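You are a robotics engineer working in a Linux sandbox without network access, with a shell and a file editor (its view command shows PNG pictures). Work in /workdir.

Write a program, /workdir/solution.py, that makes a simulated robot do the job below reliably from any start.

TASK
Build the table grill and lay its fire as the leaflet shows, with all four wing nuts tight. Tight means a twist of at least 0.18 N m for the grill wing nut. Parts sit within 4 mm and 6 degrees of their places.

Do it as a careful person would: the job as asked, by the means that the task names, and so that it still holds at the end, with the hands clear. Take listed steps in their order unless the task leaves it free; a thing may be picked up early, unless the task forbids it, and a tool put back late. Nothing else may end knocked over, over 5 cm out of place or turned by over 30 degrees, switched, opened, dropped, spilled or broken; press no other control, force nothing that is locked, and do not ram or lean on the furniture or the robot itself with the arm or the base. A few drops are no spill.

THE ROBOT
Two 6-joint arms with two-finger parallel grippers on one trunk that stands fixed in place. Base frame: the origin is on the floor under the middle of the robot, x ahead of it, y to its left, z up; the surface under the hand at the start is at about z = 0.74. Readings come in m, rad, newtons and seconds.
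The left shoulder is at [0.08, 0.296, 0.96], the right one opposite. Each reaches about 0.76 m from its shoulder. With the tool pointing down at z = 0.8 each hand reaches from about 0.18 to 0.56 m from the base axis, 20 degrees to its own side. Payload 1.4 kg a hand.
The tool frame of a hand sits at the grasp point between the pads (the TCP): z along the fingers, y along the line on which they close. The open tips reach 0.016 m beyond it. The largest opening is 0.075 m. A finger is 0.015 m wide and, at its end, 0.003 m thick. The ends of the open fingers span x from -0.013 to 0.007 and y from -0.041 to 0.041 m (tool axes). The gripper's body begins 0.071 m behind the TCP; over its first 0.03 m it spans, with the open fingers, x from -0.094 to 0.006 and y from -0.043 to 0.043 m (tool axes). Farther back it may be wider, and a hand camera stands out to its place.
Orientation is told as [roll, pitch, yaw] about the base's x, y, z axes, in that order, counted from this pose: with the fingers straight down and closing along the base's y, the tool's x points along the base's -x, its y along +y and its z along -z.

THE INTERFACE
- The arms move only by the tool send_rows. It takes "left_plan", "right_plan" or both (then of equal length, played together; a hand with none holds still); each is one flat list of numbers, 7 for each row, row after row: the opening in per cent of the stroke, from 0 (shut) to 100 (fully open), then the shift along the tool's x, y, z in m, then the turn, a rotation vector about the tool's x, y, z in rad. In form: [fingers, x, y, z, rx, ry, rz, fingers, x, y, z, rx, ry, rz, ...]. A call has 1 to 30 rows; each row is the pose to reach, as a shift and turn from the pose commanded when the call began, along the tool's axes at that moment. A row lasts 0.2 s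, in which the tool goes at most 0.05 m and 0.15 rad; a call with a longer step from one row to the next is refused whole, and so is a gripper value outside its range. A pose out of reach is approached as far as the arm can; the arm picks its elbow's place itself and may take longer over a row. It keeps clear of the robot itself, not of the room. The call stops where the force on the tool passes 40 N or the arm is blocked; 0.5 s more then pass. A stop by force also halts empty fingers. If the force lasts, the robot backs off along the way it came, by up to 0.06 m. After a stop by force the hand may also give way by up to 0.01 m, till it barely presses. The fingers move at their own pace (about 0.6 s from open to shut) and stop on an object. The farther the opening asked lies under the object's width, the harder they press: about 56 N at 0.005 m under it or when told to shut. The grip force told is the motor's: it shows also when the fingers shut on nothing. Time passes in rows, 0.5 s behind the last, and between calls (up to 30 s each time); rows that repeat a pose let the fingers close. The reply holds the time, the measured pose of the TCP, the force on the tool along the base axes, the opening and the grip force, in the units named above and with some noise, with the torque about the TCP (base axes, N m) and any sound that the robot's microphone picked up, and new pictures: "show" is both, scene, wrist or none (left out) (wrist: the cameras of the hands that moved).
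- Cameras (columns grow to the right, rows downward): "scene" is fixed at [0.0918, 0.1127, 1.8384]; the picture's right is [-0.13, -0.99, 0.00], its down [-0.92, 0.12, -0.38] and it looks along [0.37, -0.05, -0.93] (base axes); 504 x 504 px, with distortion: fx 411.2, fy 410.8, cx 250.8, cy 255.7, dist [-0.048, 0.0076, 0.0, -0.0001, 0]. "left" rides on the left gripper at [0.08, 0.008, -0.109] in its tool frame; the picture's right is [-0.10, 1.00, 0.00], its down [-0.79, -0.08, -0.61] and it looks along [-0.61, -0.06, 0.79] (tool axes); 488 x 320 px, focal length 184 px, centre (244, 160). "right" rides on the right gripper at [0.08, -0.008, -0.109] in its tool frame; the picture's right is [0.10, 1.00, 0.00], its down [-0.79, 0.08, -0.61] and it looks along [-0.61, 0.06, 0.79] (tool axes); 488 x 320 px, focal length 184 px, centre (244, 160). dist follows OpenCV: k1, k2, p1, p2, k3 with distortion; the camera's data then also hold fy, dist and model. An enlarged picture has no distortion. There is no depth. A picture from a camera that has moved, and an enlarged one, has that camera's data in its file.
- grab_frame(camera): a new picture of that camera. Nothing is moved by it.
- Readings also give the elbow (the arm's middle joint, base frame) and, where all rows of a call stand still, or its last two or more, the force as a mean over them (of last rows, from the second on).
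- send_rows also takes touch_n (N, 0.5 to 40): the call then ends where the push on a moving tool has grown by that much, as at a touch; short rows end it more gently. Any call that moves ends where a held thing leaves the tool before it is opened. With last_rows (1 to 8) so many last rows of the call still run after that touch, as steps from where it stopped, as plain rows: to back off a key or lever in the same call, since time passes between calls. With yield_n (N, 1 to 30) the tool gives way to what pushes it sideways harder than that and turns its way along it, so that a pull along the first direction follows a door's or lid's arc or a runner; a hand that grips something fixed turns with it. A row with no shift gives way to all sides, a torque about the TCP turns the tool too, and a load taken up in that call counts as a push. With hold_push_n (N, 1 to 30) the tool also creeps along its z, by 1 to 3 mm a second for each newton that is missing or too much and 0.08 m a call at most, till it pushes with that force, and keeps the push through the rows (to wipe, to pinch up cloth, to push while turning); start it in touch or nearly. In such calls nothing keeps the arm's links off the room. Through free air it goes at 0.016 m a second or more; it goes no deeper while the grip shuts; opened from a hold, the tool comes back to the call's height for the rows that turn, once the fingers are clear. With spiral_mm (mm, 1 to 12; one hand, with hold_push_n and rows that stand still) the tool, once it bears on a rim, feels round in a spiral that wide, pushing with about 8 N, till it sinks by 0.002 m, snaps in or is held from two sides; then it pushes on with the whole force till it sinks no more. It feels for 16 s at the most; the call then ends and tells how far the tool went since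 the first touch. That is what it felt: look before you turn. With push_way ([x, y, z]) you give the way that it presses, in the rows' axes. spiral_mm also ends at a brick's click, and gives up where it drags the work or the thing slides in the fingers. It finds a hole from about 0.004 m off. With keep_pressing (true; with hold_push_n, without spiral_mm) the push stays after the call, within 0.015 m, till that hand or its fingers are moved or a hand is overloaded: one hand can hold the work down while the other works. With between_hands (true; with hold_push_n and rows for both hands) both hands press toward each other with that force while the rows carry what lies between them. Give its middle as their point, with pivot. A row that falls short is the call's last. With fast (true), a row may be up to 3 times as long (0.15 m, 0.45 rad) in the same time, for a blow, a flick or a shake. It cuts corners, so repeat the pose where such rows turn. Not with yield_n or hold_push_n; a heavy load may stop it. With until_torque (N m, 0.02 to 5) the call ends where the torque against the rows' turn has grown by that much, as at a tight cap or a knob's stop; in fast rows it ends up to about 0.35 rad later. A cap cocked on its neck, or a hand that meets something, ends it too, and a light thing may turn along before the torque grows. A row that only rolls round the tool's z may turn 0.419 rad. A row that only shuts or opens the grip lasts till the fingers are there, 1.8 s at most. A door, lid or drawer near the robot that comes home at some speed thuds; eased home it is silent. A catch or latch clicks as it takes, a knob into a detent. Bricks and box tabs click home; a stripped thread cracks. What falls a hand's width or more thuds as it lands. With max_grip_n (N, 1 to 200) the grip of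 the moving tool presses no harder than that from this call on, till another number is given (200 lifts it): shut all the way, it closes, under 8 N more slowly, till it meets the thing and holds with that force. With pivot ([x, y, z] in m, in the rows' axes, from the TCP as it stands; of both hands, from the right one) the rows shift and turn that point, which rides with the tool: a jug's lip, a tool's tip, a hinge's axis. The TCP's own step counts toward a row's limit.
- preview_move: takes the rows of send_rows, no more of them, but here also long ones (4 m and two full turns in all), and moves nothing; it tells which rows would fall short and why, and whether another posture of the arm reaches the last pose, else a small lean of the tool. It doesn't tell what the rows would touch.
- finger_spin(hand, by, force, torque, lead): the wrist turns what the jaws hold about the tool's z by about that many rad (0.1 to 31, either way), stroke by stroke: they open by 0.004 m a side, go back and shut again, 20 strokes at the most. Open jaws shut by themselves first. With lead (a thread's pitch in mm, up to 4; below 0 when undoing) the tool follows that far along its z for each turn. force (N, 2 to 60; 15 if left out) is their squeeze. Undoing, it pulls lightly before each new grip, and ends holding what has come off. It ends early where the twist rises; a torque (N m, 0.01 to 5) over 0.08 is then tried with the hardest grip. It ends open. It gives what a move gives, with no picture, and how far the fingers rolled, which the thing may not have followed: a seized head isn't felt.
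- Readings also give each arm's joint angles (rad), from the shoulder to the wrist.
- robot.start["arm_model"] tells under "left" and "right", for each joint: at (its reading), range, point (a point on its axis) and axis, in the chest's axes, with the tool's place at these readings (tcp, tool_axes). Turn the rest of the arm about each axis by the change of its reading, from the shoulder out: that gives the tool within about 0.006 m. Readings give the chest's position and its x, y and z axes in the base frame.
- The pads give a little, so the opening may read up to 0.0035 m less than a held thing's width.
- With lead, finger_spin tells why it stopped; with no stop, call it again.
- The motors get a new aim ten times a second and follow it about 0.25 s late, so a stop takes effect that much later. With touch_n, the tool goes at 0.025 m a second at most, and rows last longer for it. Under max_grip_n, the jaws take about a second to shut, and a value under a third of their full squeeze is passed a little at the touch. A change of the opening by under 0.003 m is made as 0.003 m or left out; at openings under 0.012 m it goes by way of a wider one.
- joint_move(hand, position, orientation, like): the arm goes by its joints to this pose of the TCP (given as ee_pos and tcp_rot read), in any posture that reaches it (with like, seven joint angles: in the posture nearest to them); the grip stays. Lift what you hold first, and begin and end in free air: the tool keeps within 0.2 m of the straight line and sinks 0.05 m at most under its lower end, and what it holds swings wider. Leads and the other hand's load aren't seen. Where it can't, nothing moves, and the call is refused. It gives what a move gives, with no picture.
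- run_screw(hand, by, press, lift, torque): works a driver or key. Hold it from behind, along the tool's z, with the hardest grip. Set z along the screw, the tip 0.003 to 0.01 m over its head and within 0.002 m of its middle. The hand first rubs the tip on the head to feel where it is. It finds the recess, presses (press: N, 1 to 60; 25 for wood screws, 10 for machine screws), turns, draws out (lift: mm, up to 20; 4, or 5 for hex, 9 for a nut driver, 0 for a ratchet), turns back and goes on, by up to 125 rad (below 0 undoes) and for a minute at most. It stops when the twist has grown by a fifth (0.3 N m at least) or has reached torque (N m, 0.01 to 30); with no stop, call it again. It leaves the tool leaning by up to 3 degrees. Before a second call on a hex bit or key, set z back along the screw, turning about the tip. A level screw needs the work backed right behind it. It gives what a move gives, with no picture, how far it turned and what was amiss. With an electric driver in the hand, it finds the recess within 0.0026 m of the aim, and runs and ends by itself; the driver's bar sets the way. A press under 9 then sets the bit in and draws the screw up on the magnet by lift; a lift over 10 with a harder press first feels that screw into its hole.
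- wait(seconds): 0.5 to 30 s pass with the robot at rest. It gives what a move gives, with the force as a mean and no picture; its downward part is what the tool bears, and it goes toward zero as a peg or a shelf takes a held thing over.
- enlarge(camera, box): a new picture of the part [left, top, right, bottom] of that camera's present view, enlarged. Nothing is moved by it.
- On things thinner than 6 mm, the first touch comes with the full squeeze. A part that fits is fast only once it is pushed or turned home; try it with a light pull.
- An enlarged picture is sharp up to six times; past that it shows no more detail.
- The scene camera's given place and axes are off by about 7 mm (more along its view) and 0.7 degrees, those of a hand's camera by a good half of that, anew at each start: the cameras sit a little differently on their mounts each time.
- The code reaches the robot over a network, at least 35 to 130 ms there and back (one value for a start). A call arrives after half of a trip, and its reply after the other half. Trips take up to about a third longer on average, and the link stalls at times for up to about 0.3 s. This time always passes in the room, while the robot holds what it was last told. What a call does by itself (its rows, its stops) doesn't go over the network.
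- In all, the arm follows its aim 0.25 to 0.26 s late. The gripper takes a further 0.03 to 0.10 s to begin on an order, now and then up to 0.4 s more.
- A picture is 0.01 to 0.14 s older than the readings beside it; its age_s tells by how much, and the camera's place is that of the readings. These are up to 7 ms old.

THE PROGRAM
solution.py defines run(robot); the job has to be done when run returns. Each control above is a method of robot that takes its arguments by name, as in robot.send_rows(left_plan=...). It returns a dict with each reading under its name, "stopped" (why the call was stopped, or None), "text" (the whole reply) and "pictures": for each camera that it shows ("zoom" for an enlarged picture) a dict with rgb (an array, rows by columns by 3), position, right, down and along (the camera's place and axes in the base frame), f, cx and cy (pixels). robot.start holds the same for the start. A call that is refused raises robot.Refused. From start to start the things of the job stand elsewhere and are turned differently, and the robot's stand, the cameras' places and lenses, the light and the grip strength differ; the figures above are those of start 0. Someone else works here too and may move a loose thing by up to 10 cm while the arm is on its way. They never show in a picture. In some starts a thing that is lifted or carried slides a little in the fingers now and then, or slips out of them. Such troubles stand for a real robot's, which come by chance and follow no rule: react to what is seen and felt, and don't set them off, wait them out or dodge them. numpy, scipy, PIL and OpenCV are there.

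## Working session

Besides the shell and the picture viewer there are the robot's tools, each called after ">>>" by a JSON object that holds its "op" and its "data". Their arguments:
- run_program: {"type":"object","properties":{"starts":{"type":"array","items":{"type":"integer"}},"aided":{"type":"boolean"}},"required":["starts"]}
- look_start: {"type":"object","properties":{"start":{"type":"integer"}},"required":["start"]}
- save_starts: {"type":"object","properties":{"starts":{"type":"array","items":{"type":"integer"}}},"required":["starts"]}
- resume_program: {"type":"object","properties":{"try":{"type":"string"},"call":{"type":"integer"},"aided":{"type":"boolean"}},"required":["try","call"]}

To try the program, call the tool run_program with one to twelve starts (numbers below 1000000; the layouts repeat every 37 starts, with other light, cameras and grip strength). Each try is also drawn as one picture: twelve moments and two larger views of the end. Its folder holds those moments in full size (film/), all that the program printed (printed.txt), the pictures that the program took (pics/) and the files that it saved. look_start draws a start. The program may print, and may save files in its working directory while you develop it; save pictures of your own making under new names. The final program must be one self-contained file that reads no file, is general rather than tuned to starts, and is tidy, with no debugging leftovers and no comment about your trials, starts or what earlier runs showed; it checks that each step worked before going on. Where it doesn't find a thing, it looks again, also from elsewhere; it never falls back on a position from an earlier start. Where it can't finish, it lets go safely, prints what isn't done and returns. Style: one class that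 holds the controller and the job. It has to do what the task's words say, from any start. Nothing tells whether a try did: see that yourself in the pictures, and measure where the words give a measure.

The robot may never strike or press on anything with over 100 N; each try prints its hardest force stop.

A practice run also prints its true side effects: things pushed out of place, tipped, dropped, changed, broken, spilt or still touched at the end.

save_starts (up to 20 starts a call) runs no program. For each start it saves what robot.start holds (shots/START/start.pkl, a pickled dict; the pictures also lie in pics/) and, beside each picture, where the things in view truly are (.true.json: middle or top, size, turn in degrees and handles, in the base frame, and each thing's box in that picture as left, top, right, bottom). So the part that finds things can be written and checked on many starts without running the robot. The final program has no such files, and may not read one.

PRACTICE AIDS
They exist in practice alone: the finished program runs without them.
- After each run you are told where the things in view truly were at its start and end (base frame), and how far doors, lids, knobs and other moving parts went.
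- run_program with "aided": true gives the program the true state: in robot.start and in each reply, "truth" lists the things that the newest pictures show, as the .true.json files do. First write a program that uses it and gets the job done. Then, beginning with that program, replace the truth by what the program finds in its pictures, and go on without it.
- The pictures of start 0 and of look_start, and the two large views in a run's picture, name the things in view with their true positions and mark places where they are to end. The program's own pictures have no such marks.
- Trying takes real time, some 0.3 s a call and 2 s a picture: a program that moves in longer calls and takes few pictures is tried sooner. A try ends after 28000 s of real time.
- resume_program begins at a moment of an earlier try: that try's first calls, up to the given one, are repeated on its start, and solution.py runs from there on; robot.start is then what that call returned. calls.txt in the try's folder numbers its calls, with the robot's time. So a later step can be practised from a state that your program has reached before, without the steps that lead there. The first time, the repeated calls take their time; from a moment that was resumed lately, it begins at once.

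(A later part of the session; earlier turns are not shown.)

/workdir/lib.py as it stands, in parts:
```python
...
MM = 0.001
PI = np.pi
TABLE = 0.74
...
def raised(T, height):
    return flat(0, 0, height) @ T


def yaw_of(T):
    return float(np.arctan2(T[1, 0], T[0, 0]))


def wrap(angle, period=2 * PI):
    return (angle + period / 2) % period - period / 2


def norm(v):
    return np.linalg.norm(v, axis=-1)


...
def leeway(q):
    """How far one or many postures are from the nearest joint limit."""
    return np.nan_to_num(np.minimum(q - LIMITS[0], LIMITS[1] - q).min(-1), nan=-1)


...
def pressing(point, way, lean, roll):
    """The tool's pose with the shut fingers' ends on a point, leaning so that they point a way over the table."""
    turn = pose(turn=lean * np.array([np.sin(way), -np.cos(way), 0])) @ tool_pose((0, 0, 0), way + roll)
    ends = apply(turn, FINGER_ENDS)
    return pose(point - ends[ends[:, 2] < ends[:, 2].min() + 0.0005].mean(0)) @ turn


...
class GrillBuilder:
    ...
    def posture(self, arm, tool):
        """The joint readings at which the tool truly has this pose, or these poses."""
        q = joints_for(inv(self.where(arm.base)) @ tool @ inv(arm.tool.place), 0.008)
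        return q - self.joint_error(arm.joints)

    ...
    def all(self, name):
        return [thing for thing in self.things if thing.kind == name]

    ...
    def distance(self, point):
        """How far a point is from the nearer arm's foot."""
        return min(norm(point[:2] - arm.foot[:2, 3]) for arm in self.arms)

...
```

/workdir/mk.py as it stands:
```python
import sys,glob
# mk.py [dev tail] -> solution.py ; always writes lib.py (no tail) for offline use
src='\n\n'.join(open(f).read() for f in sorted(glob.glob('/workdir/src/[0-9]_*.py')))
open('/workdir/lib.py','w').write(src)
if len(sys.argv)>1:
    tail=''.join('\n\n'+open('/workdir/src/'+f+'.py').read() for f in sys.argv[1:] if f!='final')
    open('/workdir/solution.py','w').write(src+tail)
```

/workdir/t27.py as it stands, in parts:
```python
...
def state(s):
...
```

```bash
cd /workdir; cat src/2_parts.py src/4_arm.py
```

```text
# ---------------------------------------------------------------- the parts (mm, origin at the middle of the foot)

CORNERS = [(100, 55), (100, -55), (-100, 55), (-100, -55)]
PLATE = ([block(120, 75, (2, 6))] + walls(76.8, 41.8, 2.4, (6, 10.2))
         + mirrored(walls(8.6, 8.6, 2.7, (6, 24), CORNERS[0]), 0, 1))
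PAN_RIMS = [[(70 + r, 0), *ring(r, (70, 35), 12)[:4], (0, 35 + r)] for r in (5, 3.5)]
PAN = [block(73.5, 38.5, (0, 2))] + mirrored(
    [prism([rim[k + i] for rim in PAN_RIMS for i in (0, 1)], 0, 16) for k in range(5)], 0, 1)
LEG = [block(8, 8, (0, 62)), np.r_[prism(ring(3), 62, 89), prism(ring(2), 89, 90)]]
STUD_TIP = (0, 0, 0.088)
POCKETS = mirrored([block((31.5, 34.5), (50, 54), (20, 45)), block((55.5, 58.5), (50, 54), (20, 45)),
                    block((31.5, 58.5), (54, 57), (20, 45))], 0)
BOWL = (walls(82, 47, 3, (0, 45)) + mirrored([block(82, (39, 47), (0, 3))], 1)
        + mirrored([block((85, 115), 68, (42, 45))], 0) + POCKETS)
HANDLE = [block(11, 70, (0, 14))]
NUT = [prism(ring(8), 0, 10)] + mirrored([prism([(5, 1), (8, 1), (17, 8), (17, 18), (9, 18), (5, 10)], -2, 2, 1)], 0)
GRATE = (mirrored([block((76, 80), 45.5, (0, 5))], 0) + mirrored([block(76, (41.5, 45.5), (0, 5))], 1)
         + [block(76, (y - 3.4, y + 3.4), (0, 5)) for y in range(-33, 34, 11)]
         + mirrored([block((x - 1.25, x + 1.25), (12, 28.4), (5, 15)) for x in (17.2, 34.8, 69.5)], 0, 1))
LOG = [prism(ring(16, (0, 13.86), 6), -25, 25, 1)]
LIGHTER = [np.r_[prism(ring(9, sides=24), 2.4, 27.6), prism(ring(8, sides=24), 0, 30)]]
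RACK = ([prism(ring(1.5, (k * 9.8, 6.3), 12), -49.5, 49.5, 1) for k in range(-8, 9)]
        + mirrored([block(80, (42.4, 45.6), (0, 4.6))], 1)
        + mirrored([prism(ring(2.5, (68.4, 34.3), 12), -19, 19, 1)], 0)
        + mirrored([prism(ring(2.5, (68.4, 22), 12), 6.3, 31.3)], 0, 1))
SHIELD = ([prism([(s * x, z) for s in (1, -1) for x, z in ((70, 20), (70, 62), (55, 78))], -1.5, 1.5, 1)]
          + mirrored([block((35, 55), 1.5, (0, 20))], 0))
LEG_STAND = [block(88, 17.5, (0, 24))]
SHIELD_STAND = [block(65, 17.5, (0, 24))]
LEAFLET = [prism([(15 * k + x, 25.6 * k + z) for k in (strip, strip + 1) for x, z in ((0, 2), (3, 0))], -209, 209, 1)
           for strip in range(10)]
TRUNK = [block((60, 166), 430, (z, z + 12)) for z in range(800, 872, 12)]

# Colours as log(R/G), log(G/B), log(G), less those of the table top: the mean, then the scatter.
STEEL = (-0.16, -0.23, 0.35), (0.06, 0.1, 0.7)
IRON = (-0.14, -0.23, -1.0), (0.08, 0.12, 0.6)
PAPER = (-0.14, -0.14, 0.5), (0.1, 0.14, 0.8)
RED = (0.7, -0.08, -0.85), (0.3, 0.18, 0.8)
BEECH = (0.09, 0.15, 0.0), (0.055, 0.085, 0.65)
WOOL = (0.03, 0.27, 0.07), (0.055, 0.11, 0.65)
BRASS = (0.13, 0.6, -0.15), (0.13, 0.28, 0.8)


def kind(solids, colour, period=PI, holes=(), spacing=1.5, bars=None, load=None, **more):
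    """A kind of thing; it looks the same when turned by the period about its z. A stand is known by its load.

    Bars is a box that holds a row of like edges, which count less since one is easily taken for the next.
    """
    body = looks = shape(solids, holes, spacing)
    if bars is not None:
        body.span[((body.points > bars.min(0) * MM) & (body.points < bars.max(0) * MM)).all(1)] *= 0.15
    if load:
        loaded = [solid + place for place in load[2] for solid in load[1]]
        looks, inner = shape(solids + loaded), shape(loaded).inner
        looks.inner = inner[inner[:, 2] > body.high[2]]
    handling = {"play": 1.2, "push": 9, "squeeze": 200, "toll": 8, "presses": [], "grips": [], "aslant": [], **more}
    return Bag(body=body, looks=looks, colour=np.array(colour), period=period, load=load, **handling)


# Seats are places on the foot plate. Lead is how far over its seat a part first meets what guides it, play how
# well it is lined up there, and push how much deeper it is then aimed. Presses are points to draw it along by.
# A grip is the point between the pads, the angle of the line they close on, the width there and a cost;
# those listed as aslant may lean across the part, at a toll for each rad, since the pads square it up.
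KINDS = {
    "trunk": kind(TRUNK, IRON, spacing=8),
    "plate": kind(PLATE, STEEL),
    "leaflet": kind(LEAFLET, PAPER, 2 * PI, spacing=4),
    "leg stand": kind(LEG_STAND, IRON, load=("leg", LEG, [(x, 0, 4) for x in (-66, -22, 22, 66)])),
    "shield stand": kind(SHIELD_STAND, IRON, load=("shield", SHIELD, [(0, 0, 4)])),
    "pan": kind(PAN, STEEL, seats=[(0, 0, 6)], lead=4.2, presses=[(x, 0, 2) for x in (0, 30, -30)],
                grips=[(x, y, 12, PI / 2, 1.5, abs(x) / 60) for x in (0, 30, -30, 55, -55) for y in (39.25, -39.25)]
                + [(x, 0, 12, 0, 1.5, 1) for x in (74.25, -74.25)]),
    "leg": kind(LEG, IRON, PI / 2, seats=[(*corner, 6) for corner in CORNERS], lead=18, play=0.6,
                presses=[(0, 0, 40)],
                grips=[(0, 0, z, angle, 16, abs(z - 44) / 40) for angle in (0, PI / 2) for z in (44, 53)]),
    "bowl": kind(BOWL, RED, 2 * PI, [(*corner, 45, 4) for corner in CORNERS], seats=[(0, 0, 26)], lead=28, push=20,
                 presses=[(x, y, 45) for x in (95, -95) for y in (0, 35, -35)],
                 aslant=[(x, y, 28, PI / 2, 3, abs(x) / 30) for x in (0, 18, -18, 40, -40, 65, -65)
                         for y in (48.5, -48.5)]),
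    "handle": kind(HANDLE, BEECH, PI, [(0, y, 14, 3.8) for y in (55, -55)], seats=[(100, 0, 71), (-100, 0, 71)],
                   lead=25, play=0.9, presses=[(0, y, 14) for y in (0, 30, -30)],
                   grips=[(0, y, 9, 0, 22, abs(y) / 40) for y in (0, 22, -22)]),
    "nut": kind(NUT, BRASS, PI, [(0, 0, 10, 3.3)], 1.0, seats=[(*corner, 85) for corner in CORNERS], lead=11, play=0.6,
                presses=[(0, 0, 10)], grips=[(0, 0, 8, PI / 2, 16, 0), (0, 0, 12, 0, 34, 0.8)]),
    "grate": kind(GRATE, IRON, bars=block(75, 43, (-1, 5.1)), seats=[(0, 0, 29)], lead=42, play=0.9, push=6,
                  presses=[(x, y, 5) for x in (0, 52, -52) for y in (0, 36, -36)],
                  grips=[(x, y, 12.3, 0, 37, abs(x) / 25) for x in (0, 52.15, -52.15) for y in (18, -18)]),
    "log": kind(LOG, IRON, seats=[(x, 0, 34) for x in (0, 52, -52)], lead=10, squeeze=25,
                presses=[(0, y, 27.7) for y in (0, 12, -12)], grips=[(0, 0, 15, PI / 2, 50, 0), (0, 0, 13, 0, 32, 2)]),
    "lighter": kind(LIGHTER, WOOL, PI / 12, spacing=1.0, seats=[(26, 0, 34), (-26, 0, 34)], lead=20, squeeze=20,
                    presses=[(0, 0, 30)], grips=[(0, 0, 24, angle, 18, 0) for angle in np.arange(12) * PI / 12]),
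    "rack": kind(RACK, STEEL, seats=[(0, 0, 66.2)], lead=5, presses=[(x, 0, 7.8) for x in (0, 29.4, -29.4)],
                 grips=[(x, y, 18, *way) for x in (68.4, -68.4)
                        for y, *way in ((0, PI / 2, 49, 0), (22, 0, 5, 0.5), (-22, 0, 5, 0.5))]),
    "shield": kind(SHIELD, IRON, seats=[(0, 52, 51)], lead=20, play=0.6, toll=25,
                   grips=[(x, 0, 62, PI / 2, 3, (x / 25) ** 2) for x in (0, 20, -20, 40, -40)],
                   aslant=[(x, 0, 75, PI / 2, 3, 2 + (x / 12) ** 2) for x in (0, 12, -12, 24, -24)]),
}
ORDER = ["pan", "leg", "bowl", "handle", "nut", "grate", "log", "lighter", "rack", "shield"]
THREAD = 0.006  # how far over its seat a nut meets the thread, whose pitch is 1 mm
TURNS = 38  # rad from there till it is tight
NUT_GRIP = (0, 0, 0.0105)
TIGHT = 0.38  # N m as read, with the wrist's friction


def turns_of(name, place):
    """A pose in all the turns about its z that come to the same for a kind of part; a nut may have any."""
    period = PI / 12 if name == "nut" else KINDS[name].period
    return [place @ flat(0, 0, 0, turn) for turn in np.arange(0, 6.2, period)]


@cache
def rests_of(name):
    """The different poses in which a kind of part can lie on the table, the upright one first."""
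    body = KINDS[name].body
    centre = body.cloud.mean(0)
    hull = ConvexHull(np.vstack(body.solids))
    ways = np.random.default_rng(0).normal(size=(2000, 3))
    depths = -(hull.equations[:, :3] @ centre + hull.equations[:, 3])
    shares = np.bincount((ways @ hull.equations[:, :3].T / depths).argmax(1), minlength=len(depths)) / len(ways)
    found = {}
    for face, depth, share in zip(hull.equations, depths, shares):
        found.setdefault(round(depth / 0.001), [0, face, depth])[0] += share
    rests = [] if name == "shield" else [np.eye(4)]
    for share, face, depth in sorted(found.values(), key=lambda rest: -rest[0])[:3]:
        if share > 0.12 and abs(depth - centre[2]) > 0.001:
            rests.append(pose(UP * depth, Rotation.align_vectors([-UP], [face[:3]])[0].as_matrix()) @ pose(-centre))
    return rests
# ---------------------------------------------------------------- arm and hand

# Joint angles count from the posture with the upper arm upright and the fingers down.
AXES = np.eye(3)[[2, 1, 1, 1, 0, 2]]
LINKS = np.array([(20, 0, 41), (0, 0, 264), (245, 0, 60), (0, 0, -74), (0, 0, 0), (-44, 0, -166.3)]) * MM
LIMITS = np.array([(-2.58, -1.53, -1.05, -3.1, -1.53, -2.06), (2.58, 2.06, 1.48, -0.035, 1.53, 2.06)])
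REACH = 0.5111  # from the shoulder to the wrist, with the elbow at its limit
DOWN = pose(turn=(0, PI, 0))
FRICTION = np.array([5, 14, 10, 9, 11, 7.5]) * MM  # rad by which a moving joint trails its aim
LANDING = 0.0025  # rad by which that varies
STIFFNESS = np.array([80, 80, 80, 10, 10, 10])  # N m for each rad
# What the joint readings miss (rad): offset, sag for each N m, a slowly changing rest, and rattle.
JOINT_ERRORS = np.array([[30] * 6, [5, 5, 5, 20, 20, 20], [4.5] * 6, [0.8] * 6]) * MM
STROKE = 0.075
HOVER = 0.045
LEANS = np.arange(-3, 4) * 0.09
PRESS = 12  # N on a part's top to draw it along
PAD = np.array([1.2, 0, 11]) * MM  # the point between the pads that grips, in the tool's frame
JAWS = PAD + np.array([(0, 20, 0), (0, -20, 0), (0, 0, -20)]) * MM

# Sections of a finger: z, back and front x, inner and outer distance from the pad's face.
SECTIONS = [[(x, y, z) for x in (back, 7) for y in (inner, outer)] for z, back, inner, outer in (
    (16, -4, 0, 2.8), (-10.8, -25.7, 0, 7.7), (-45, -56.6, 3, 21), (-71, -94, 3, 28))]
FINGER = [np.vstack(SECTIONS[:2]), np.vstack(SECTIONS[1:]), block((-92, -50), (3, 21), (-71, -44))]
FINGER_ENDS = prism([(x, y) for x in (-4, 7) for y in (-2.8, 2.8)], 16, 16) * MM
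FINGERS = [shape([solid * (1, side, 1) for solid in FINGER], spacing=3) for side in (1, -1)]
PALM = shape([block((-94, 8), 44, (-135, -71)), block((-85, -3), 40, (-210, -135)),
              block((8, 104), 24, (-135, -94))], spacing=20)
HOUSING = shape([block((-94, 8), 44, (-135, -71))], spacing=20)
LIMB = shape([block((-50, 310), 42, 50)], spacing=50)


def finger_tip(side):
    """The end of a finger, of which only the outline is looked for."""
    body = shape([np.vstack(SECTIONS[i:i + 2]) * (1, side, 1) for i in (0, 1)], spacing=1)
    height = body.points[:, 2]
    keep = (height > -0.036) & ((abs(body.tangent[:, 2]) > 0.3) | (height > 0.0155))
    for field in ("points", "tangent", "first", "second", "soft", "span"):
        setattr(body, field, getattr(body, field)[keep])
    body.soft[:] = True
    return body


FINGER_TIPS = [finger_tip(1), finger_tip(-1)]


def finger_places(width):
    return [flat(0, side * width / 2, 0) for side in (1, -1)]


def chain(q):
    """The tool's pose and the joints' points and axes, from the arm's foot."""
    T, points, axes = np.eye(4), [], []
    for angle, axis, link in zip(q, AXES, LINKS):
        points.append(T[:3, 3])
        axes.append(T[:3, :3] @ axis)
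        T = T @ pose(turn=axis * angle) @ pose(link)
    return T @ DOWN, np.array(points), np.array(axes)


def joints_for(T, slack=0.0):
    """Joint angles for one or many tool poses given from the arm's foot; not numbers beyond the reach and slack."""
    R = T[..., :3, :3] @ DOWN[:3, :3]
    x, y, z = np.moveaxis(T[..., :3, 3] - R @ LINKS[5], -1, 0)
    swing = np.arctan2(y, x)
    cos, sin = np.cos(swing)[..., None], np.sin(swing)[..., None]
    ahead, aside = cos * R[..., 0, :] + sin * R[..., 1, :], cos * R[..., 1, :] - sin * R[..., 0, :]
    pitch = np.arctan2(ahead[..., 2], R[..., 2, 2])
    out = np.hypot(x, y) - LINKS[0, 0] - LINKS[3, 2] * np.sin(pitch)
    up = z - LINKS[0, 2] - LINKS[3, 2] * np.cos(pitch)
    upper, fore = norm(LINKS[1:3])
    with np.errstate(invalid="ignore"):
        reach = np.hypot(out, up)
        reach = np.where((REACH < reach) & (reach < REACH + slack), REACH, reach)
        bend = np.arccos((reach ** 2 - upper ** 2 - fore ** 2) / (2 * upper * fore))
    shoulder = np.arctan2(out, up) - np.arctan2(fore * np.sin(bend), upper + fore * np.cos(bend))
    elbow = bend - np.arctan2(LINKS[2, 0], LINKS[2, 2])
    return np.stack([swing, shoulder, elbow, pitch - shoulder - elbow, -np.arcsin(aside[..., 2].clip(-1, 1)),
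                     np.arctan2(aside[..., 0], aside[..., 1])], -1)


def leeway(q):
    """How far one or many postures are from the nearest joint limit."""
    return np.nan_to_num(np.minimum(q - LIMITS[0], LIMITS[1] - q).min(-1), nan=-1)


def bearing(q, force):
    """By how much the joints are aimed beyond a posture for the fingers to exert a force."""
    tool, points, axes = chain(q)
    return np.cross(axes, apply(tool, PAD) - points) @ force / STIFFNESS


def error_weights(q):
    """How much each of the joint errors counts in a posture; sag goes by the torque of the arm's weight."""
    tool, points, axes = chain(q)
    masses = [(1.2, points[1:3].mean(0)), (1.0, points[2:4].mean(0)), (0.4, points[4]), (0.35, points[5]),
              (0.7, apply(tool, (-0.03, 0, -0.09)))]
    weights = np.ones((4, 6))
    for j in range(6):
        moment = sum(mass * (centre - points[j]) for mass, centre in masses[max(j - 1, 0):])
        weights[1, j] = 9.8 * np.cross(UP, moment) @ axes[j]
    return weights


def tool_pose(position, yaw=0.0, tilt=0.0):
    """A tool pointing down, turned by the yaw, with the fingers tilted away from its camera's side."""
    return flat(*position, yaw) @ pose(turn=(0, -tilt, 0)) @ DOWN


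@cache
def grips_of(name):
    """All tool poses that take and that then hold a kind of part (in its frame), with the widths and the costs."""
    this, grips = KINDS[name], []
    for grip in this.grips + this.aslant:
        *point, angle, width, cost = grip
        for side, tilt in product((PI / 2, -PI / 2), np.radians(np.arange(-60, 61, 7.5))):
            hold = tool_pose(np.array(point) * MM, angle + side, tilt)
            for lean in LEANS if grip in this.aslant else [0]:
                grips.append((hold @ pose(turn=(lean, 0, 0)) @ pose(-PAD), hold @ pose(-PAD), width * MM,
                              cost + this.toll * abs(lean)))
    return [np.array(column) for column in zip(*grips)]


def pressing(point, way, lean, roll):
    """The tool's pose with the shut fingers' ends on a point, leaning so that they point a way over the table."""
    turn = pose(turn=lean * np.array([np.sin(way), -np.cos(way), 0])) @ tool_pose((0, 0, 0), way + roll)
    ends = apply(turn, FINGER_ENDS)
    return pose(point - ends[ends[:, 2] < ends[:, 2].min() + 0.0005].mean(0)) @ turn


def between(start, end, shares):
    """Poses on the straight way from one pose to another."""
    turn = rotvec(inv(start) @ end)
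    return np.array([pose(start[:3, 3] + share * (end - start)[:3, 3], (start @ pose(turn=share * turn))[:3, :3])
                     for share in shares])


def row_lengths(postures, shift, turn):
    """How many rows of this shift and turn each step of a path takes."""
    tools = [chain(q)[0] for q in postures]
    steps = np.array([unstep(inv(a) @ b) for a, b in zip(tools, tools[1:])])
    return np.maximum(norm(steps[:, :3]) / shift, norm(steps[:, 3:]) / turn)


def resampled(postures, lengths, marks):
    """The postures at these marks along a path whose steps have the given lengths."""
    return np.array([np.interp(marks, np.r_[0, np.cumsum(lengths)], joint) for joint in np.transpose(postures)]).T


def fine(postures, size=0.08):
    """The same path in steps of at most this many rad."""
    lengths = abs(np.diff(postures, axis=0)).max(1) / size + 1e-9
    marks = np.r_[0, np.cumsum(lengths)]
    return resampled(postures, lengths, np.union1d(marks, np.arange(0, marks[-1])))


def paced(postures, speed):
    """A posture for each row along a path, with a soft start and a soft end."""
    postures = fine(postures)
    lengths = row_lengths(postures, 0.04 * speed, 0.125 * speed) + 1e-9
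    count = int(lengths.sum() + 2.5) if lengths.sum() > 0.33 else 1
    rows = np.arange(count)
    shares = np.cumsum(np.minimum(1, np.minimum((rows + 1) / 2, (count - rows) / 3)))
    return resampled(postures, lengths, shares / shares[-1] * lengths.sum())


def hand_clearance(tool, width, cloud, load=None, far=0.02):
    """How far the hand, with its load (body, pose in the tool), stays from the cloud and the table."""
    points = apply(inv(tool), cloud)
    points = points[norm(points) < 0.25]
    folded = np.c_[points[:, 0], abs(points[:, 1]) - width / 2, points[:, 2]]
    corners = [*(np.vstack(FINGERS[i].solids) + (0, side * width / 2, 0) for i, side in enumerate((1, -1))),
               *PALM.solids]
    room = min(clearance(FINGERS[0], folded, far), clearance(PALM, points, far + 0.004) - 0.004)
    if load:
        room = min(room, clearance(load[0], apply(inv(load[1]), points), far))
        corners.append(apply(load[1], load[0].box))
    return min(room, apply(tool, np.vstack(corners))[:, 2].min() - TABLE)
```

```bash
cd /workdir; cat src/dev_base.py src/dev_x11.py src/dev_x8.py; cat t27.py; cat ev.sh; grep -n "def depth_in" -A22 src/1_geometry.py
```

```text
# ---- dev only
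import pickle, time, signal, os, sys, traceback, json
np.set_printoptions(precision=1, suppress=True, linewidth=200)
class Tap:
    def __init__(s, robot): s.r=robot; s.start=robot.start; s.Refused=robot.Refused; s.n=0; s.t=0; s.f=open('calls.log','w'); s.last=robot.start; s.true={}
    def __getattr__(s, name):
        def f(**k):
            r=getattr(s.r,name)(**k); s.n+=1; s.t=r.get('time',s.t)
            tr=r.get('truth')
            if tr:
                tr=tr['things'] if isinstance(tr,dict) else tr
                for n in {t['name'] for t in tr}: s.true[n]=[t for t in tr if t['name']==n]
            if name!='enlarge':
                s.last=r
                extra={a:(len(b)//7 if a.endswith('plan') else b) for a,b in k.items() if a not in('position','orientation')}
                keep=[l for l in r['text'].split('\n') if not l.startswith(('left_','right_','chest','time'))]
                h='left' if 'left_plan' in k or k.get('hand')=='left' else 'right'
                print(s.n,s.t,name,extra,r['stopped'],r[h+'_contact_force'],r[h+'_ft_torque'],r[h+'_grip_width'],r[h+'_grip_force'],keep,file=s.f,flush=True)
            return r
        return f
def overlay(view,fits,path):
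    im=(255*(np.clip(view.rgb,0,255)/255.)**.7).astype(np.uint8)[...,::-1].copy()
    for f in fits:
        for p,w in zip(project(view,apply(f.T,f.points)),f.fits):
            cv2.circle(im,tuple((p*16).round().astype(int).tolist()),8,(0,255,0) if w>.3 else (255,0,255),-1,cv2.LINE_AA,4)
    cv2.imwrite(path,im,[cv2.IMWRITE_JPEG_QUALITY,88])
class Dev(GrillBuilder):
    def __init__(s, robot, resume=None):
        tap=Tap(robot); s.t0=time.time(); s.logf=open('log.txt','w'); os.makedirs('o',exist_ok=True); os.makedirs('ck',exist_ok=True)
        if resume:
            st,n,start=pickle.load(open(resume,'rb')); s.__dict__.update(st); tap.n=n; tap.start=start; s.robot=tap
            for t in s.things: t.body=KINDS[t.kind].body
            for a in s.arms: a.__dict__.setdefault('friction',FRICTION)
            [s.__dict__.setdefault(k,[]) for k in('clues','tried','phantoms')]; s.prepared=1; s.__dict__.setdefault('drags',0); s.nt=0
            if not s.__dict__.get('sites'): s.sites=[s.where(t)[:2,3] for t in s.things if t.kind!='trunk']
            for f in s.frames:
                if hasattr(f,'kind'): f.body=KINDS[f.kind].body
            s.reply=robot.start
        else: super().__init__(tap)
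    def log(s,*a): print('%d %.0fs'%(s.robot.n,s.robot.t),*a,file=s.logf,flush=True)
    def checkpoint(s,tag):
        st={k:v for k,v in s.__dict__.items() if k not in('robot','logf','t0','reply') and not callable(v)}
        fs=[f for f in s.frames if hasattr(f,'kind')]
        for t in fs: t.body=None
        pickle.dump((st,s.robot.n,s.robot.start),open(f'ck/{s.robot.n}.pkl','wb'))
        for t in fs: t.body=KINDS[t.kind].body
        s.log('== CHECKPOINT',tag,'real %.0f cpu %.0f'%(time.time()-s.t0,time.process_time()))
    def picture(s,*a,**k):
        v=super().picture(*a,**k); v.n=s.robot.n; v.shown=[]; return v
    def measure(s,view,frame,*a,**k):
        f=super().measure(view,frame,*a,**k); view.shown.append(f); overlay(view,view.shown,'o/%04d.jpg'%view.n)
        s.log('   see',frame.name,'%.2f'%f.score,len(f.points),f.step*1000,'m%.1f'%norm(f.moved)); return f
    def send(s,arm,aims,**k):
        r=super().send(arm,aims,**k)
        if r and 'torque' not in r: s.log('   STOP',r)
        return r
    def anchor(s,arm):
        had=arm.aim is not None; T=s.where(arm.tool); n=s.robot.n; super().anchor(arm); m=(s.where(arm.tool)-T)[:3,3]*1000
        if n==s.robot.n: s.log('  ANCHOR refused')
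        elif had and norm(m)>2: s.log('  anchor moved',m)
    def move(s,arm,tool,*a,**k):
        r=super().move(arm,tool,*a,**k)
        if 'force' in k: s.log('  forced',np.array(k['force']),'z %.1f'%(s.where(arm.tool)[2,3]*1000),'off',(s.where(arm.tool)-tool)[:3,3]*1000,'F',s.reply[arm.name+'_contact_force'],'w %.1f'%(arm.width*1000),s.reply[arm.name+'_grip_force'])
        return r
    def terr(s,part):
        def one(p):
            key={'plate':'foot plate','leg':'grill leg','nut':'wing nut','lighter':'firelighter'}.get(p.kind,p.kind)
            c=[t for n,l in s.robot.true.items() if n.endswith(key) for t in l]
            if not c: return None
            T=s.where(p); e=apply(T,(p.body.low+p.body.high)/2*(0,0,1)); t=min(c,key=lambda t:norm(np.array(t['centre'])-e))
            return np.r_[(e-t['centre'])*1000,np.degrees(wrap(yaw_of(T)-np.radians(t['yaw']),KINDS[p.kind].period))],t['tilt']
        ref=[b for b in s.all('bowl') if b.seat is not None and b is not part]
        a,b=one(part),one(ref[0] if ref else s.plate)
        return '' if a is None or b is None else 'E'+str(a[0]-b[0])+'t%d'%a[1]
    def take(s,plan):
        show(s,plan); super().take(plan); s.log('  held',unstep(pose(-PAD)@plan.part.place@plan.hold@pose(PAD))*1000,'w%.1f'%(plan.arm.width*1000))
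    def lower(s,plan,shift,*a):
        o=super().lower(plan,shift,*a); s.log('  lower',np.array(shift)*1000,'->',o*1000,'F%.0f'%s.reply[plan.arm.name+'_contact_force'][2],s.terr(plan.part)); return o
    def nudge(s,arm,tool,points,upward):
        m=lambda:(apply(s.where(arm.tool),points)-apply(tool,points)).mean(0)*1000
        a=m(); q=arm.joints.q; r=super().nudge(arm,tool,points,upward); s.log('   see nudge',a,'->',m(),(arm.joints.q-q)*1000); return r
    def leave(s,plan):
        super().leave(plan); s.log('RESULT',unstep(inv(plan.seat)@plan.part.place)*1000,s.terr(plan.part))
    def find_wings(s,arm,nut):
        super().find_wings(arm,nut); s.log('   see wings',(nut.place-nut.seat)[:3,3]*1000,'yaw %.0f'%np.degrees(wrap(yaw_of(s.where(nut)),PI)))
    def stroke(s,arm,nut,tilt,first,last):
        w=arm.width; m=(apply(s.where(arm.tool),PAD)-apply(s.where(nut),NUT_GRIP))*1000; r=super().stroke(arm,nut,tilt,first,last)
        s.log('  stroke %s tilt %.1f %.2f>%.2f at %.2f sum %.1f w %.0f T %.2f h %.1f'%(arm.name[0],tilt,first,last,s.hand_yaw(arm,last),nut.turned,w*1000,s.reply[arm.name+'_ft_torque'][2],(nut.place-nut.seat)[2,3]*1000),m,r); return r
    def set_down(s,arm,spot): s.log('RELAY to',spot[:2,3]*1000,'%.0f'%np.degrees(yaw_of(spot))); return super().set_down(arm,spot)
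    def adopt(s,view,name,place,rest):
        if s.robot.t>30: s.log('ADOPT',name,place[:3,3]*1000,'up %.1f'%rest[2,2])
        return super().adopt(view,name,place,rest)
    def advance(s,name):
        try: r=super().advance(name)
        except Exception as e:
            s.log('TROUBLE',name,repr(e)[:200],[f.name for f in traceback.extract_tb(e.__traceback__)][2:])
            s.nt=getattr(s,'nt',0)+1
            if s.nt>getattr(s,'most',7): raise TimeoutError('too many troubles')
            raise
        s.checkpoint(('DONE ' if r else 'piece ')+name); return r
    def recover(s):
        try: super().recover()
        except Exception as e:
            s.log('TROUBLE in recover',repr(e)[:200],[f.name for f in traceback.extract_tb(e.__traceback__)][2:]); raise
        s.checkpoint('recovered')
    def prepare(s):
        if getattr(s,'prepared',0): return
        super().prepare(); s.prepared=1; s.checkpoint('prepared %s'%s.missing())
    def set_in(s,plan):
        try: super().set_in(plan)
        except Exception as e: s.log('  set_in failed',repr(e)[:200]); raise
    def forget(s,t): s.log('FORGET',t.name,s.where(t)[:3,3]*1000); super().forget(t)
    def scan(s,spot,*a,**k): s.log('  scan',np.array(spot[:2])*1000); super().scan(spot,*a,**k)
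    def sitting(s,arm,parts):
        r=super().sitting(arm,parts); s.log('  sitting',[(p.kind,round(p.score,2),p in r) for p in parts]); return r
    def drag(s,plan):
        a=s.where(plan.part); T=a@plan.take
        s.log('DRAG',plan.part.name,plan.arm.name,a[:2,3]*1000,'by',plan.shift*1000,'z',T[:3,2]*100,'x',T[:3,0]*100); super().drag(plan)
        s.log('  dragged',[(s.where(p)-a)[:2,3]*1000 for p in s.loose(plan.part.kind)],'%.0f'%np.degrees(wrap(yaw_of(plan.part.place)-yaw_of(a))))
def dev_run(robot, body, limit, resume=None):
    def boom(*a): raise TimeoutError('watchdog')
    signal.signal(signal.SIGALRM,boom); signal.alarm(limit); cv2.setNumThreads(1)
    if robot.start.get('time',1)>0:
        import glob
        for f in sorted(glob.glob('/workdir/runs/*/log.txt'))[::-1][:60]:
            for l in open(f):
                w=l.split()
                if not resume and 'CHECKPOINT' in l and abs(float(w[1][:-1])-robot.start['time'])<1.6:
                    ck=os.path.dirname(f)+'/ck/%s.pkl'%w[0]; st=pickle.load(open(ck,'rb'))[0]
                    if all(norm((a.foot@chain(a.joints.q)[0])[:3,3]-robot.start[a.name+'_ee_pos'])<.004 for a in st['arms']): resume=ck
        print(resume); assert resume
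    d=Dev(robot,resume)
    try: body(d)
    except Exception: d.log(traceback.format_exc()); print(traceback.format_exc()[-32:])
    d.checkpoint('end')
def snap(d,arm,tag):
    T=d.where(arm.tool); v=d.picture_of(d.scene,apply(T,np.array([[0,0,.03],[0,0,-.25],[.1,0,-.1],[-.1,0,-.1]])),0.03,zoom=4)
    overlay(v,[],'o/%s_%04d.jpg'%(tag,v.n))
    v=d.picture(arm.camera,((0,0),(488,320)),1.01); overlay(v,[],'o/%sh_%04d.jpg'%(tag,v.n))
def trial(d,part,arm,point,lean,roll,press,length,pics=False):
    P=apply(d.where(part),np.array(point)*MM); w=(P-arm.foot[:3,3])*(1,1,0); w/=norm(w)
    tool=pressing(P,np.arctan2(w[1],w[0]),lean,roll)
    if leeway(d.posture(arm,np.array([tool,raised(tool,.025)]))).min()<0.02: d.log('TRIAL no reach',point,lean,roll); return
    c=hand_clearance(raised(tool,.004),0,d.cloud())
    if c<0: d.log('TRIAL no room',point,lean,roll,c); return
    plan=Bag(arm=arm,part=part,take=inv(d.where(part))@tool,opening=0)
    d.approach(plan,(0.006,)); a=d.where(part); s=d.where(arm.tool); tool=raised(a@plan.take,-.003)
    for share in (0,.4,1): d.move(arm,tool,.15,learn=0,force=-UP*press*share)
    if pics: snap(d,arm,'a')
    d.move(arm,pose(-w*length)@tool,.15,learn=0,force=(-w*.5*np.sign(length)-UP)*press)
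    if pics: snap(d,arm,'b')
    F=d.reply[arm.name+'_contact_force'],d.reply[arm.name+'_ft_torque']
    d.drive(arm,[arm.joints.q],learn=0); m=(d.where(arm.tool)-s)[:3,3]
    d.withdraw(arm,.03); part.place=pose(m*(.5,.5,0))@part.place
    d.doubt(part,spread_of((12,12,0),(0,0,120)),pose(turn=part.place[:3,:3].T)); f=d.look(arm.camera,part,.03)
    d.log('TRIAL',part.kind,point,lean,round(roll,1),press,'hand %.0f z %.0f part %.0f score %.2f'%(-m@w*1000,m[2]*1000,-(d.where(part)-a)[:3,3]@w*1000,f.score),F)
def body(d):
    d.prepare(); arm=d.arms[1]; g=d.all('grate')[0]
    log=sorted(d.all('log'),key=lambda t:abs(d.distance(t.place[:3,3])-.56))[0]
    for part,z in ((g,5),(log,27.7)):
      for lean,roll,press,l in ((.6,0,12,.02),(.5,PI/2,12,.02),(.5,PI/2,7,.02),(.5,0,7,.02),(.2,PI/2,12,.02))[:5 if part is g else 4]:
        try: trial(d,part,arm,(0,0,z),lean,roll,min(press,9) if part is log else press,l*(1 if part is g else .7))
        except RuntimeError as e: d.log('TRIAL',e); break
def run(robot): dev_run(robot,body,900)
def body(d):
    d.nt=0; d.log('LEFT',d.build()); d.finish()
def run(robot): dev_run(robot,body,7200)
# offline planner on layouts
from lib import *
import pickle,sys,time,os
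np.set_printoptions(precision=0,suppress=True,linewidth=200)
def state(s):
    class R: start=pickle.load(open(f'shots/{s}/start.pkl','rb')); Refused=KeyError
    g=GrillBuilder(R); L=pickle.load(open(f'lay/{s}.pkl','rb'))
    ls=[T for k,T in L if k=='leg stand'][0]
    L=[(k,T) for k,T in L if k!='shield stand' and (k!='nut' or T[0,3]<.66)]+[('shield stand',flat(ls[0,3],ls[1,3]-.172,TABLE,PI/2))]
    for k,T in L:
        t=g.add_thing(k,None,T,np.zeros(6)); g.sites.append(T[:2,3])
        if KINDS[k].load:
            for sp in KINDS[k].load[2]: g.add_thing(KINDS[k].load[0],t,pose(np.array(sp)*MM),np.zeros(6))
    g.plate=g.all('plate')[0]
    return g
if __name__=='__main__':
  only=os.environ.get('ONLY')
  for s in map(int,sys.argv[1:]):
    g=state(s); S=f'{s}:'; t0=time.time()
    for n in ORDER:
        S+=' '+n[:3]
        for k in range(len(KINDS[n].seats)):
            if not g.loose(n): S+=' ?'; continue
            p=None; nd=0
            for _ in range(7 if not only or n in only else 0):
                p=g.plan_step(n); r=g.plan_relay(n,p)
                hard=[] if r and r.cost<8+3*nd or p and p.cost<8+3*nd else g.loose(n)
                d=[x for x in (g.plan_drag(q) for q in hard if q.parent is None) if x]
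                if r and not d: S+=' R%.0f'%r.cost+'^'*int(r.spot[2,3]>.75); r.part.parent=None; r.part.place=r.spot; continue
                if not d: break
                d=d[0]; nd+=1; S+=' %s%s'%(d.part.place[:2,3]*1000,'c%.0f'%r.cost if r else '')+' D%s%s'%(d.shift[:2]*1000,'%.0f'%np.degrees(np.arccos(-(d.part.place@d.take)[2,2]))); d.part.place=pose(d.shift)@d.part.place
            if not p:
                part=g.loose(n)[0]; seat=g.seats(n)[0][0]
                if not only or n in only: S+=' NONE'+str(g.where(part)[:2,3]*1000)
            else:
                part,seat=p.part,p.seat; S+=' %.0f'%p.cost; l=abs(rotvec(inv(p.hold)@p.take)[0])
                if l>.01: S+='L%.0f'%(l/.09)
                if n=='shield': S+=' x%.0f t%.0f'%(apply(p.hold,PAD)[0]*1000,np.degrees(np.arcsin(-p.hold[2,0])))
            if n=='bowl' and (g.where(g.plate)@seat)[0,1]<0: S+='(near)'
            part.parent=g.plate; part.place=seat.copy(); part.seat=seat
    print(S,'%.0fs'%(time.time()-t0),flush=True)
#!/bin/bash
# ev.sh RUN FROM PATTERN : lines after the first match of FROM
sed -n "/$2/,\$p" runs/$1/log.txt | grep -E "${3:-TROUBLE|FORGET|ADOPT|DRAG|dragged|STOP|failed|LEFT}" | sed "s/  */ /g; s/\[ /[/g; s/RuntimeError//; s/'//g" | cut -c1-${W:-150} | head -${N:-14}
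119:def depth_in(planes, points):
120-    """How deep each point lies in a union of convex solids (negative outside)."""
121-    return -(np.tensordot(points, planes[..., :3], (1, 2)) + planes[..., 3]).max(2).min(1)
122-
123-
124-def shape(solids, holes=(), spacing=1.5):
125-    """Half-spaces, points along the real edges and inner points of a union of convex solids.
126-
127-    A hole is (x, y, z, radius): a circle drawn on a face that looks up.
128-    """
129-    faces, edges = [], []
130-    for corners in solids:
131-        hull = ConvexHull(corners * MM)
132-        faces.append(np.unique(hull.equations.round(7), axis=0))
133-        for i, neighbours in enumerate(hull.neighbors):
134-            for k, j in enumerate(neighbours):
135-                first, second = hull.equations[i, :3], hull.equations[j, :3]
136-                if i < j and first @ second < 0.9999:
137-                    edges.append((*hull.points[np.delete(hull.simplices[i], k)], first, second))
138-    most = max(len(f) for f in faces)
139-    planes = np.array([f[np.arange(most) % len(f)] for f in faces])
140-    solid_edges = len(edges)
141-    for x, y, z, radius in holes:
```

```bash
cd /workdir; python3 mk.py; cat > t40.py <<'E'
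from t27 import *
for s,n in [(7,'grate'),(16,'grate'),(17,'grate'),(21,'grate'),(24,'grate'),(6,'log'),(9,'log'),(18,'log'),(5,'handle'),(23,'handle'),(14,'nut'),(6,'bowl'),(17,'bowl')]:
    g=state(s)
    p=max(g.all(n),key=lambda t:g.distance(t.place[:3,3]))
    arm=min(g.arms,key=lambda a:norm((a.foot-p.place)[:2,3])); w=(p.place-arm.foot)[:2,3]
    print(s,n,p.place[:2,3]*1000,'d %.0f'%(norm(w)*1000),'rel yaw %.0f'%np.degrees(wrap(yaw_of(p.place)-np.arctan2(w[1],w[0]),PI)),[t.place[:2,3]*1000 for t in g.all(n) if t is not p])
g=state(0); arm=g.arms[0]
for z in (5,12,20,28):
  print(z,[ (lean,[max([r for r in np.arange(.5,.8,.004) if leeway(g.posture(arm,np.array([raised(t:=pressing(np.r_[arm.foot[:2,3]+(r,0),TABLE+z*MM],0,lean,roll),.025),t]))).min()>.04],default=0).__round__(3) for roll in (0,PI/2)]) for lean in (0,.2,.4,.6,.8,1.0,1.2)])
E
timeout 200 python3 t40.py | sed 's/np.float64//g'
```

```text
7 grate [ 693. -326.] d 634 rel yaw 2 []
16 grate [ 674. -275.] d 614 rel yaw -13 []
17 grate [ 790. -172.] d 741 rel yaw -90 []
21 grate [ 651. -165.] d 606 rel yaw -30 []
24 grate [ 676. -394.] d 623 rel yaw 15 []
6 log [ 669. -333.] d 610 rel yaw -65 [array([ 361., -347.]), array([ 339., -252.])]
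9 log [606.  39.] d 605 rel yaw -38 [array([ 540., -261.]), array([ 289., -271.])]
18 log [725. -84.] d 699 rel yaw 18 [array([ 260., -345.]), array([ 660., -206.])]
5 handle [184.  93.] d 241 rel yaw 68 [array([ 194., -103.])]
23 handle [500. -35.] d 513 rel yaw -34 [array([350., 218.])]
14 nut [316. 395.] d 273 rel yaw 82 [array([209., 271.])]
6 bowl [714. 438.] d 669 rel yaw 8 []
17 bowl [753. 560.] d 740 rel yaw 30 []
5 [(0, [0, (0.52)]), (0.2, [(0.524), (0.572)]), (0.4, [(0.576), (0.62)]), (0.6, [(0.628), (0.668)]), (0.8, [(0.676), (0.708)]), (1.0, [(0.716), (0.736)]), (1.2, [(0.744), (0.748)])]
12 [(0, [0, (0.52)]), (0.2, [(0.524), (0.568)]), (0.4, [(0.576), (0.62)]), (0.6, [(0.628), (0.668)]), (0.8, [(0.676), (0.708)]), (1.0, [(0.716), (0.736)]), (1.2, [(0.744), (0.752)])]
20 [(0, [0, (0.52)]), (0.2, [(0.52), (0.568)]), (0.4, [(0.576), (0.62)]), (0.6, [(0.628), (0.668)]), (0.8, [(0.676), (0.708)]), (1.0, [(0.716), (0.736)]), (1.2, [(0.744), (0.752)])]
28 [(0, [0, (0.516)]), (0.2, [(0.52), (0.568)]), (0.4, [(0.572), (0.62)]), (0.6, [(0.624), (0.668)]), (0.8, [(0.672), (0.708)]), (1.0, [(0.716), (0.736)]), (1.2, [(0.744), (0.756)])]
```

```bash
cd /workdir; N=30 W=210 ./ev.sh 052_start18 "DRAG log" "TROUBLE|FORGET|ADOPT|DRAG|dragged|STOP|failed|LEFT|forced"; grep -n "def align" -A62 src/3_vision.py; grep -n "^SEEN\|^SWEEP\|^WORK_AREA" src/*.py
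```

```text
1330 1394s DRAG log 26 right [733.7 -89. ] by [-138.6 -57.4 0. ] z [74.7 23.4 -62.2] x [29.9 -95.4 -0. ]
1337 1409s forced [-0. -0. -0.] z 781.3 off [1.2 0.4 4.4] F [-6.8, -1.9, 2.1] w 0.0 21.7
1338 1411s forced [-0. -0. -4.8] z 778.9 off [1.6 1.1 2.1] F [-5.7, -1.8, 6.4] w 0.0 21.6
1339 1412s forced [-0. -0. -12.] z 774.9 off [-0.5 -0.7 -2. ] F [3.4, 1.1, 11.1] w 0.0 21.4
1340 1414s STOP stopped in row 9 (right hand): the force on the tool passed its limit at 40 N (the readings are from after the stop); the commanded pose is now the measured one
1340 1414s forced [-2.8 -1.1 -12. ] z 752.0 off [100.4 37.4 -24.9] F [8.2, 5.9, -3.7] w 0.0 22.7
1342 1417s STOP stopped in row 9 (right hand): the force on the tool passed its limit at 42 N (the readings are from after the stop); the commanded pose is now the measured one
1342 1417s forced [-5. -2.1 -12. ] z 752.4 off [99.9 37.7 -24.4] F [8.9, 5.8, 1.9] w 0.0 24.1
1344 1420s STOP stopped in row 6 (right hand): the force on the tool passed its limit at 47 N (the readings are from after the stop); the commanded pose is now the measured one
1344 1420s forced [-7.2 -3. -12. ] z 751.7 off [99.5 37.6 -25.1] F [7.5, 4.7, 5.7] w 0.0 24.6
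1347 1423s STOP stopped in row 4 (right hand): the force on the tool passed its limit at 40 N (the readings are from after the stop); the commanded pose is now the measured one
1348 1423s FORGET log 26 [696.3 -107.3 740. ]
1350 1425s STOP stopped in row 5 (right hand): the force on the tool passed its limit at 40 N (the readings are from after the stop); the commanded pose is now the measured one
1350 1425s TROUBLE log (the right arm was stopped on its way: stopped in row 5 (right hand): the force on the tool passed its limit at 40 N (the readings are from after the stop); the commanded pose is now the 
1353 1428s STOP stopped in row 4 (right hand): the force on the tool passed its limit at 40 N (the readings are from after the stop); the commanded pose is now the measured one
1355 1431s STOP stopped in row 6 (right hand): the force on the tool passed its limit at 41 N (the readings are from after the stop); the commanded pose is now the measured one
1355 1431s TROUBLE in recover (the right arm was stopped on its way: stopped in row 6 (right hand): the force on the tool passed its limit at 41 N (the readings are from after the stop); the commanded pose is n
1358 1434s STOP stopped in row 4 (right hand): the force on the tool passed its limit at 40 N (the readings are from after the stop); the commanded pose is now the measured one
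1360 1436s STOP stopped in row 5 (right hand): the force on the tool passed its limit at 40 N (the readings are from after the stop); the commanded pose is now the measured one
1360 1436s TROUBLE in recover (the right arm was stopped on its way: stopped in row 5 (right hand): the force on the tool passed its limit at 40 N (the readings are from after the stop); the commanded pose is n
1363 1440s STOP stopped in row 4 (right hand): the force on the tool passed its limit at 40 N (the readings are from after the stop); the commanded pose is now the measured one
1365 1443s STOP stopped in row 5 (right hand): the force on the tool passed its limit at 40 N (the readings are from after the stop); the commanded pose is now the measured one
1365 1443s TROUBLE in recover (the right arm was stopped on its way: stopped in row 5 (right hand): the force on the tool passed its limit at 40 N (the readings are from after the stop); the commanded pose is n
1369 1447s STOP stopped in row 5 (right hand): the force on the tool passed its limit at 40 N (the readings are from after the stop); the commanded pose is now the measured one
1369 1447s TROUBLE in recover (the right arm was stopped on its way: stopped in row 5 (right hand): the force on the tool passed its limit at 40 N (the readings are from after the stop); the commanded pose is n
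1372 1450s STOP stopped in row 4 (right hand): the force on the tool passed its limit at 40 N (the readings are from after the stop); the commanded pose is now the measured one
1374 1453s STOP stopped in row 5 (right hand): the force on the tool passed its limit at 40 N (the readings are from after the stop); the commanded pose is now the measured one
1374 1453s TROUBLE in recover (the right arm was stopped on its way: stopped in row 5 (right hand): the force on the tool passed its limit at 40 N (the readings are from after the stop); the commanded pose is n
1377 1456s STOP stopped in row 4 (right hand): the force on the tool passed its limit at 40 N (the readings are from after the stop); the commanded pose is now the measured one
1379 1458s STOP stopped in row 5 (right hand): the force on the tool passed its limit at 40 N (the readings are from after the stop); the commanded pose is now the measured one
134:def align(view, items, start, spread, screens=(), gap=4.0):
135-    """Move a frame (given in the camera's) till the edges of the items in it match the picture.
136-
137-    Items are (body, pose in the frame); spread (6 x 6) maps unit normal numbers to likely steps of the frame.
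138-    """
139-    T, moved = start, np.zeros(6)
140-    for widths in (None, (2.5, 2, 1.5, 1.5, 1.2, 1.2), (1.2, 1, 0.8, 0.8, 0.8)):
141-        points, tangent = [], []
142-        for i, (body, place) in enumerate(items):
143-            others = [(b, T @ p, -0.00015) for j, (b, p) in enumerate(items) if j != i]
144-            index = visible_edges(view, body, T @ place, [*others, *screens], gap)
145-            points.append(apply(place, body.points[index]))
146-            tangent.append(body.tangent[index] @ place[:3, :3].T)
147-        points, tangent = np.vstack(points), np.vstack(tangent)
148-        if len(points) < 12:
149-            return Bag(T=start, score=0.0, points=points[:0], fits=points[:0, 0], moved=moved * 0)
150-        if widths is None:
151-            moved = coarse_step(view, points, tangent, T, spread)
152-        else:
153-            strength, slope = edge_profiles(view, points, tangent, T, 7)
154-            (offset, merit), slope = peaks_of(strength), slope @ spread
155-            moved, fits, information = refine((offset + (slope @ moved)[:, None], merit), slope, moved, widths)
156-        T = start @ step(spread @ moved)
157-    return Bag(T=T, score=float(fits.mean()), points=points, fits=fits, moved=moved, information=information)
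158-
159-
160-# ---------------------------------------------------------------- finding things on the table
161-
162-WORK_AREA = np.array([(0.13, -0.62), (0.84, 0.74)])
163-SWEEP = np.array([(0.6, -0.1), (0.6, -0.36), (0.42, -0.36), (0.25, -0.36), (0.25, -0.1), (0.42, -0.1),
164-                  (0.42, 0.18), (0.25, 0.18), (0.25, 0.46), (0.42, 0.46), (0.6, 0.46), (0.6, 0.18)])
165-LOOKALIKES = {"bowl": [flat(0, 0, 0, PI)], "leg stand": [flat(x, 0, 0) for x in (0.044, -0.044)],
166-              "leaflet": [flat(0, y, 0) for y in (0.045, -0.045, 0.09, -0.09)]}
167-
168-
169-def tint_of(rgb):
170-    level = np.log(np.maximum(rgb, 0) + 4)
171-    return np.stack([level[..., 0] - level[..., 1], level[..., 1] - level[..., 2], level[..., 1]], -1)
172-
173-
174-def layer(view, eye, picture, z, area, cell):
175-    """The picture as it falls on a level plane, with rows along x and columns along y."""
176-    lens = np.array([[view.f, 0, view.centre[0]], [0, view.f, view.centre[1]], [0, 0, 1]])
177-    plane = np.array([[0, cell, area[0, 0]], [cell, 0, area[0, 1]], [0, 0, z], [0, 0, 1]])
178-    size = ((area[1] - area[0]) / cell).astype(int)[::-1]
179-    return cv2.warpPerspective(picture, lens @ inv(eye)[:3] @ plane, size.tolist(),
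180-                               flags=cv2.INTER_LINEAR | cv2.WARP_INVERSE_MAP, borderValue=(np.nan,) * 3)
181-
182-
183-def table_tint(view, eye, mask):
184-    """The usual tint of the wood that a view shows beside the masked pixels."""
185-    rgb = np.where(mask[..., None], np.nan, view.rgb)
186-    tints = tint_of(layer(view, eye, rgb, TABLE, np.array([(0.22, -0.5), (0.7, 0.6)]), 0.004))
187-    tints = tints[(tints[..., :2].min(2) > 0.05) & (tints[..., 0] < 0.6)]
188-    return np.median(tints, 0) if len(tints) else np.zeros(3)
189-
190-
191-def likeness(tints, colour):
192-    """How well tints, less that of the table, agree with a colour (0 to 1)."""
193-    return np.nan_to_num(np.exp(-0.5 * (((tints - colour[0]) / colour[1]) ** 2).sum(-1))).astype(np.float32)
194-
195-
196-def edge_field(tints):
src/3_vision.py:4:SEEN = 0.5  # the score from which a fit is believed
src/3_vision.py:162:WORK_AREA = np.array([(0.13, -0.62), (0.84, 0.74)])
src/3_vision.py:163:SWEEP = np.array([(0.6, -0.1), (0.6, -0.36), (0.42, -0.36), (0.25, -0.36), (0.25, -0.1), (0.42, -0.1),
```

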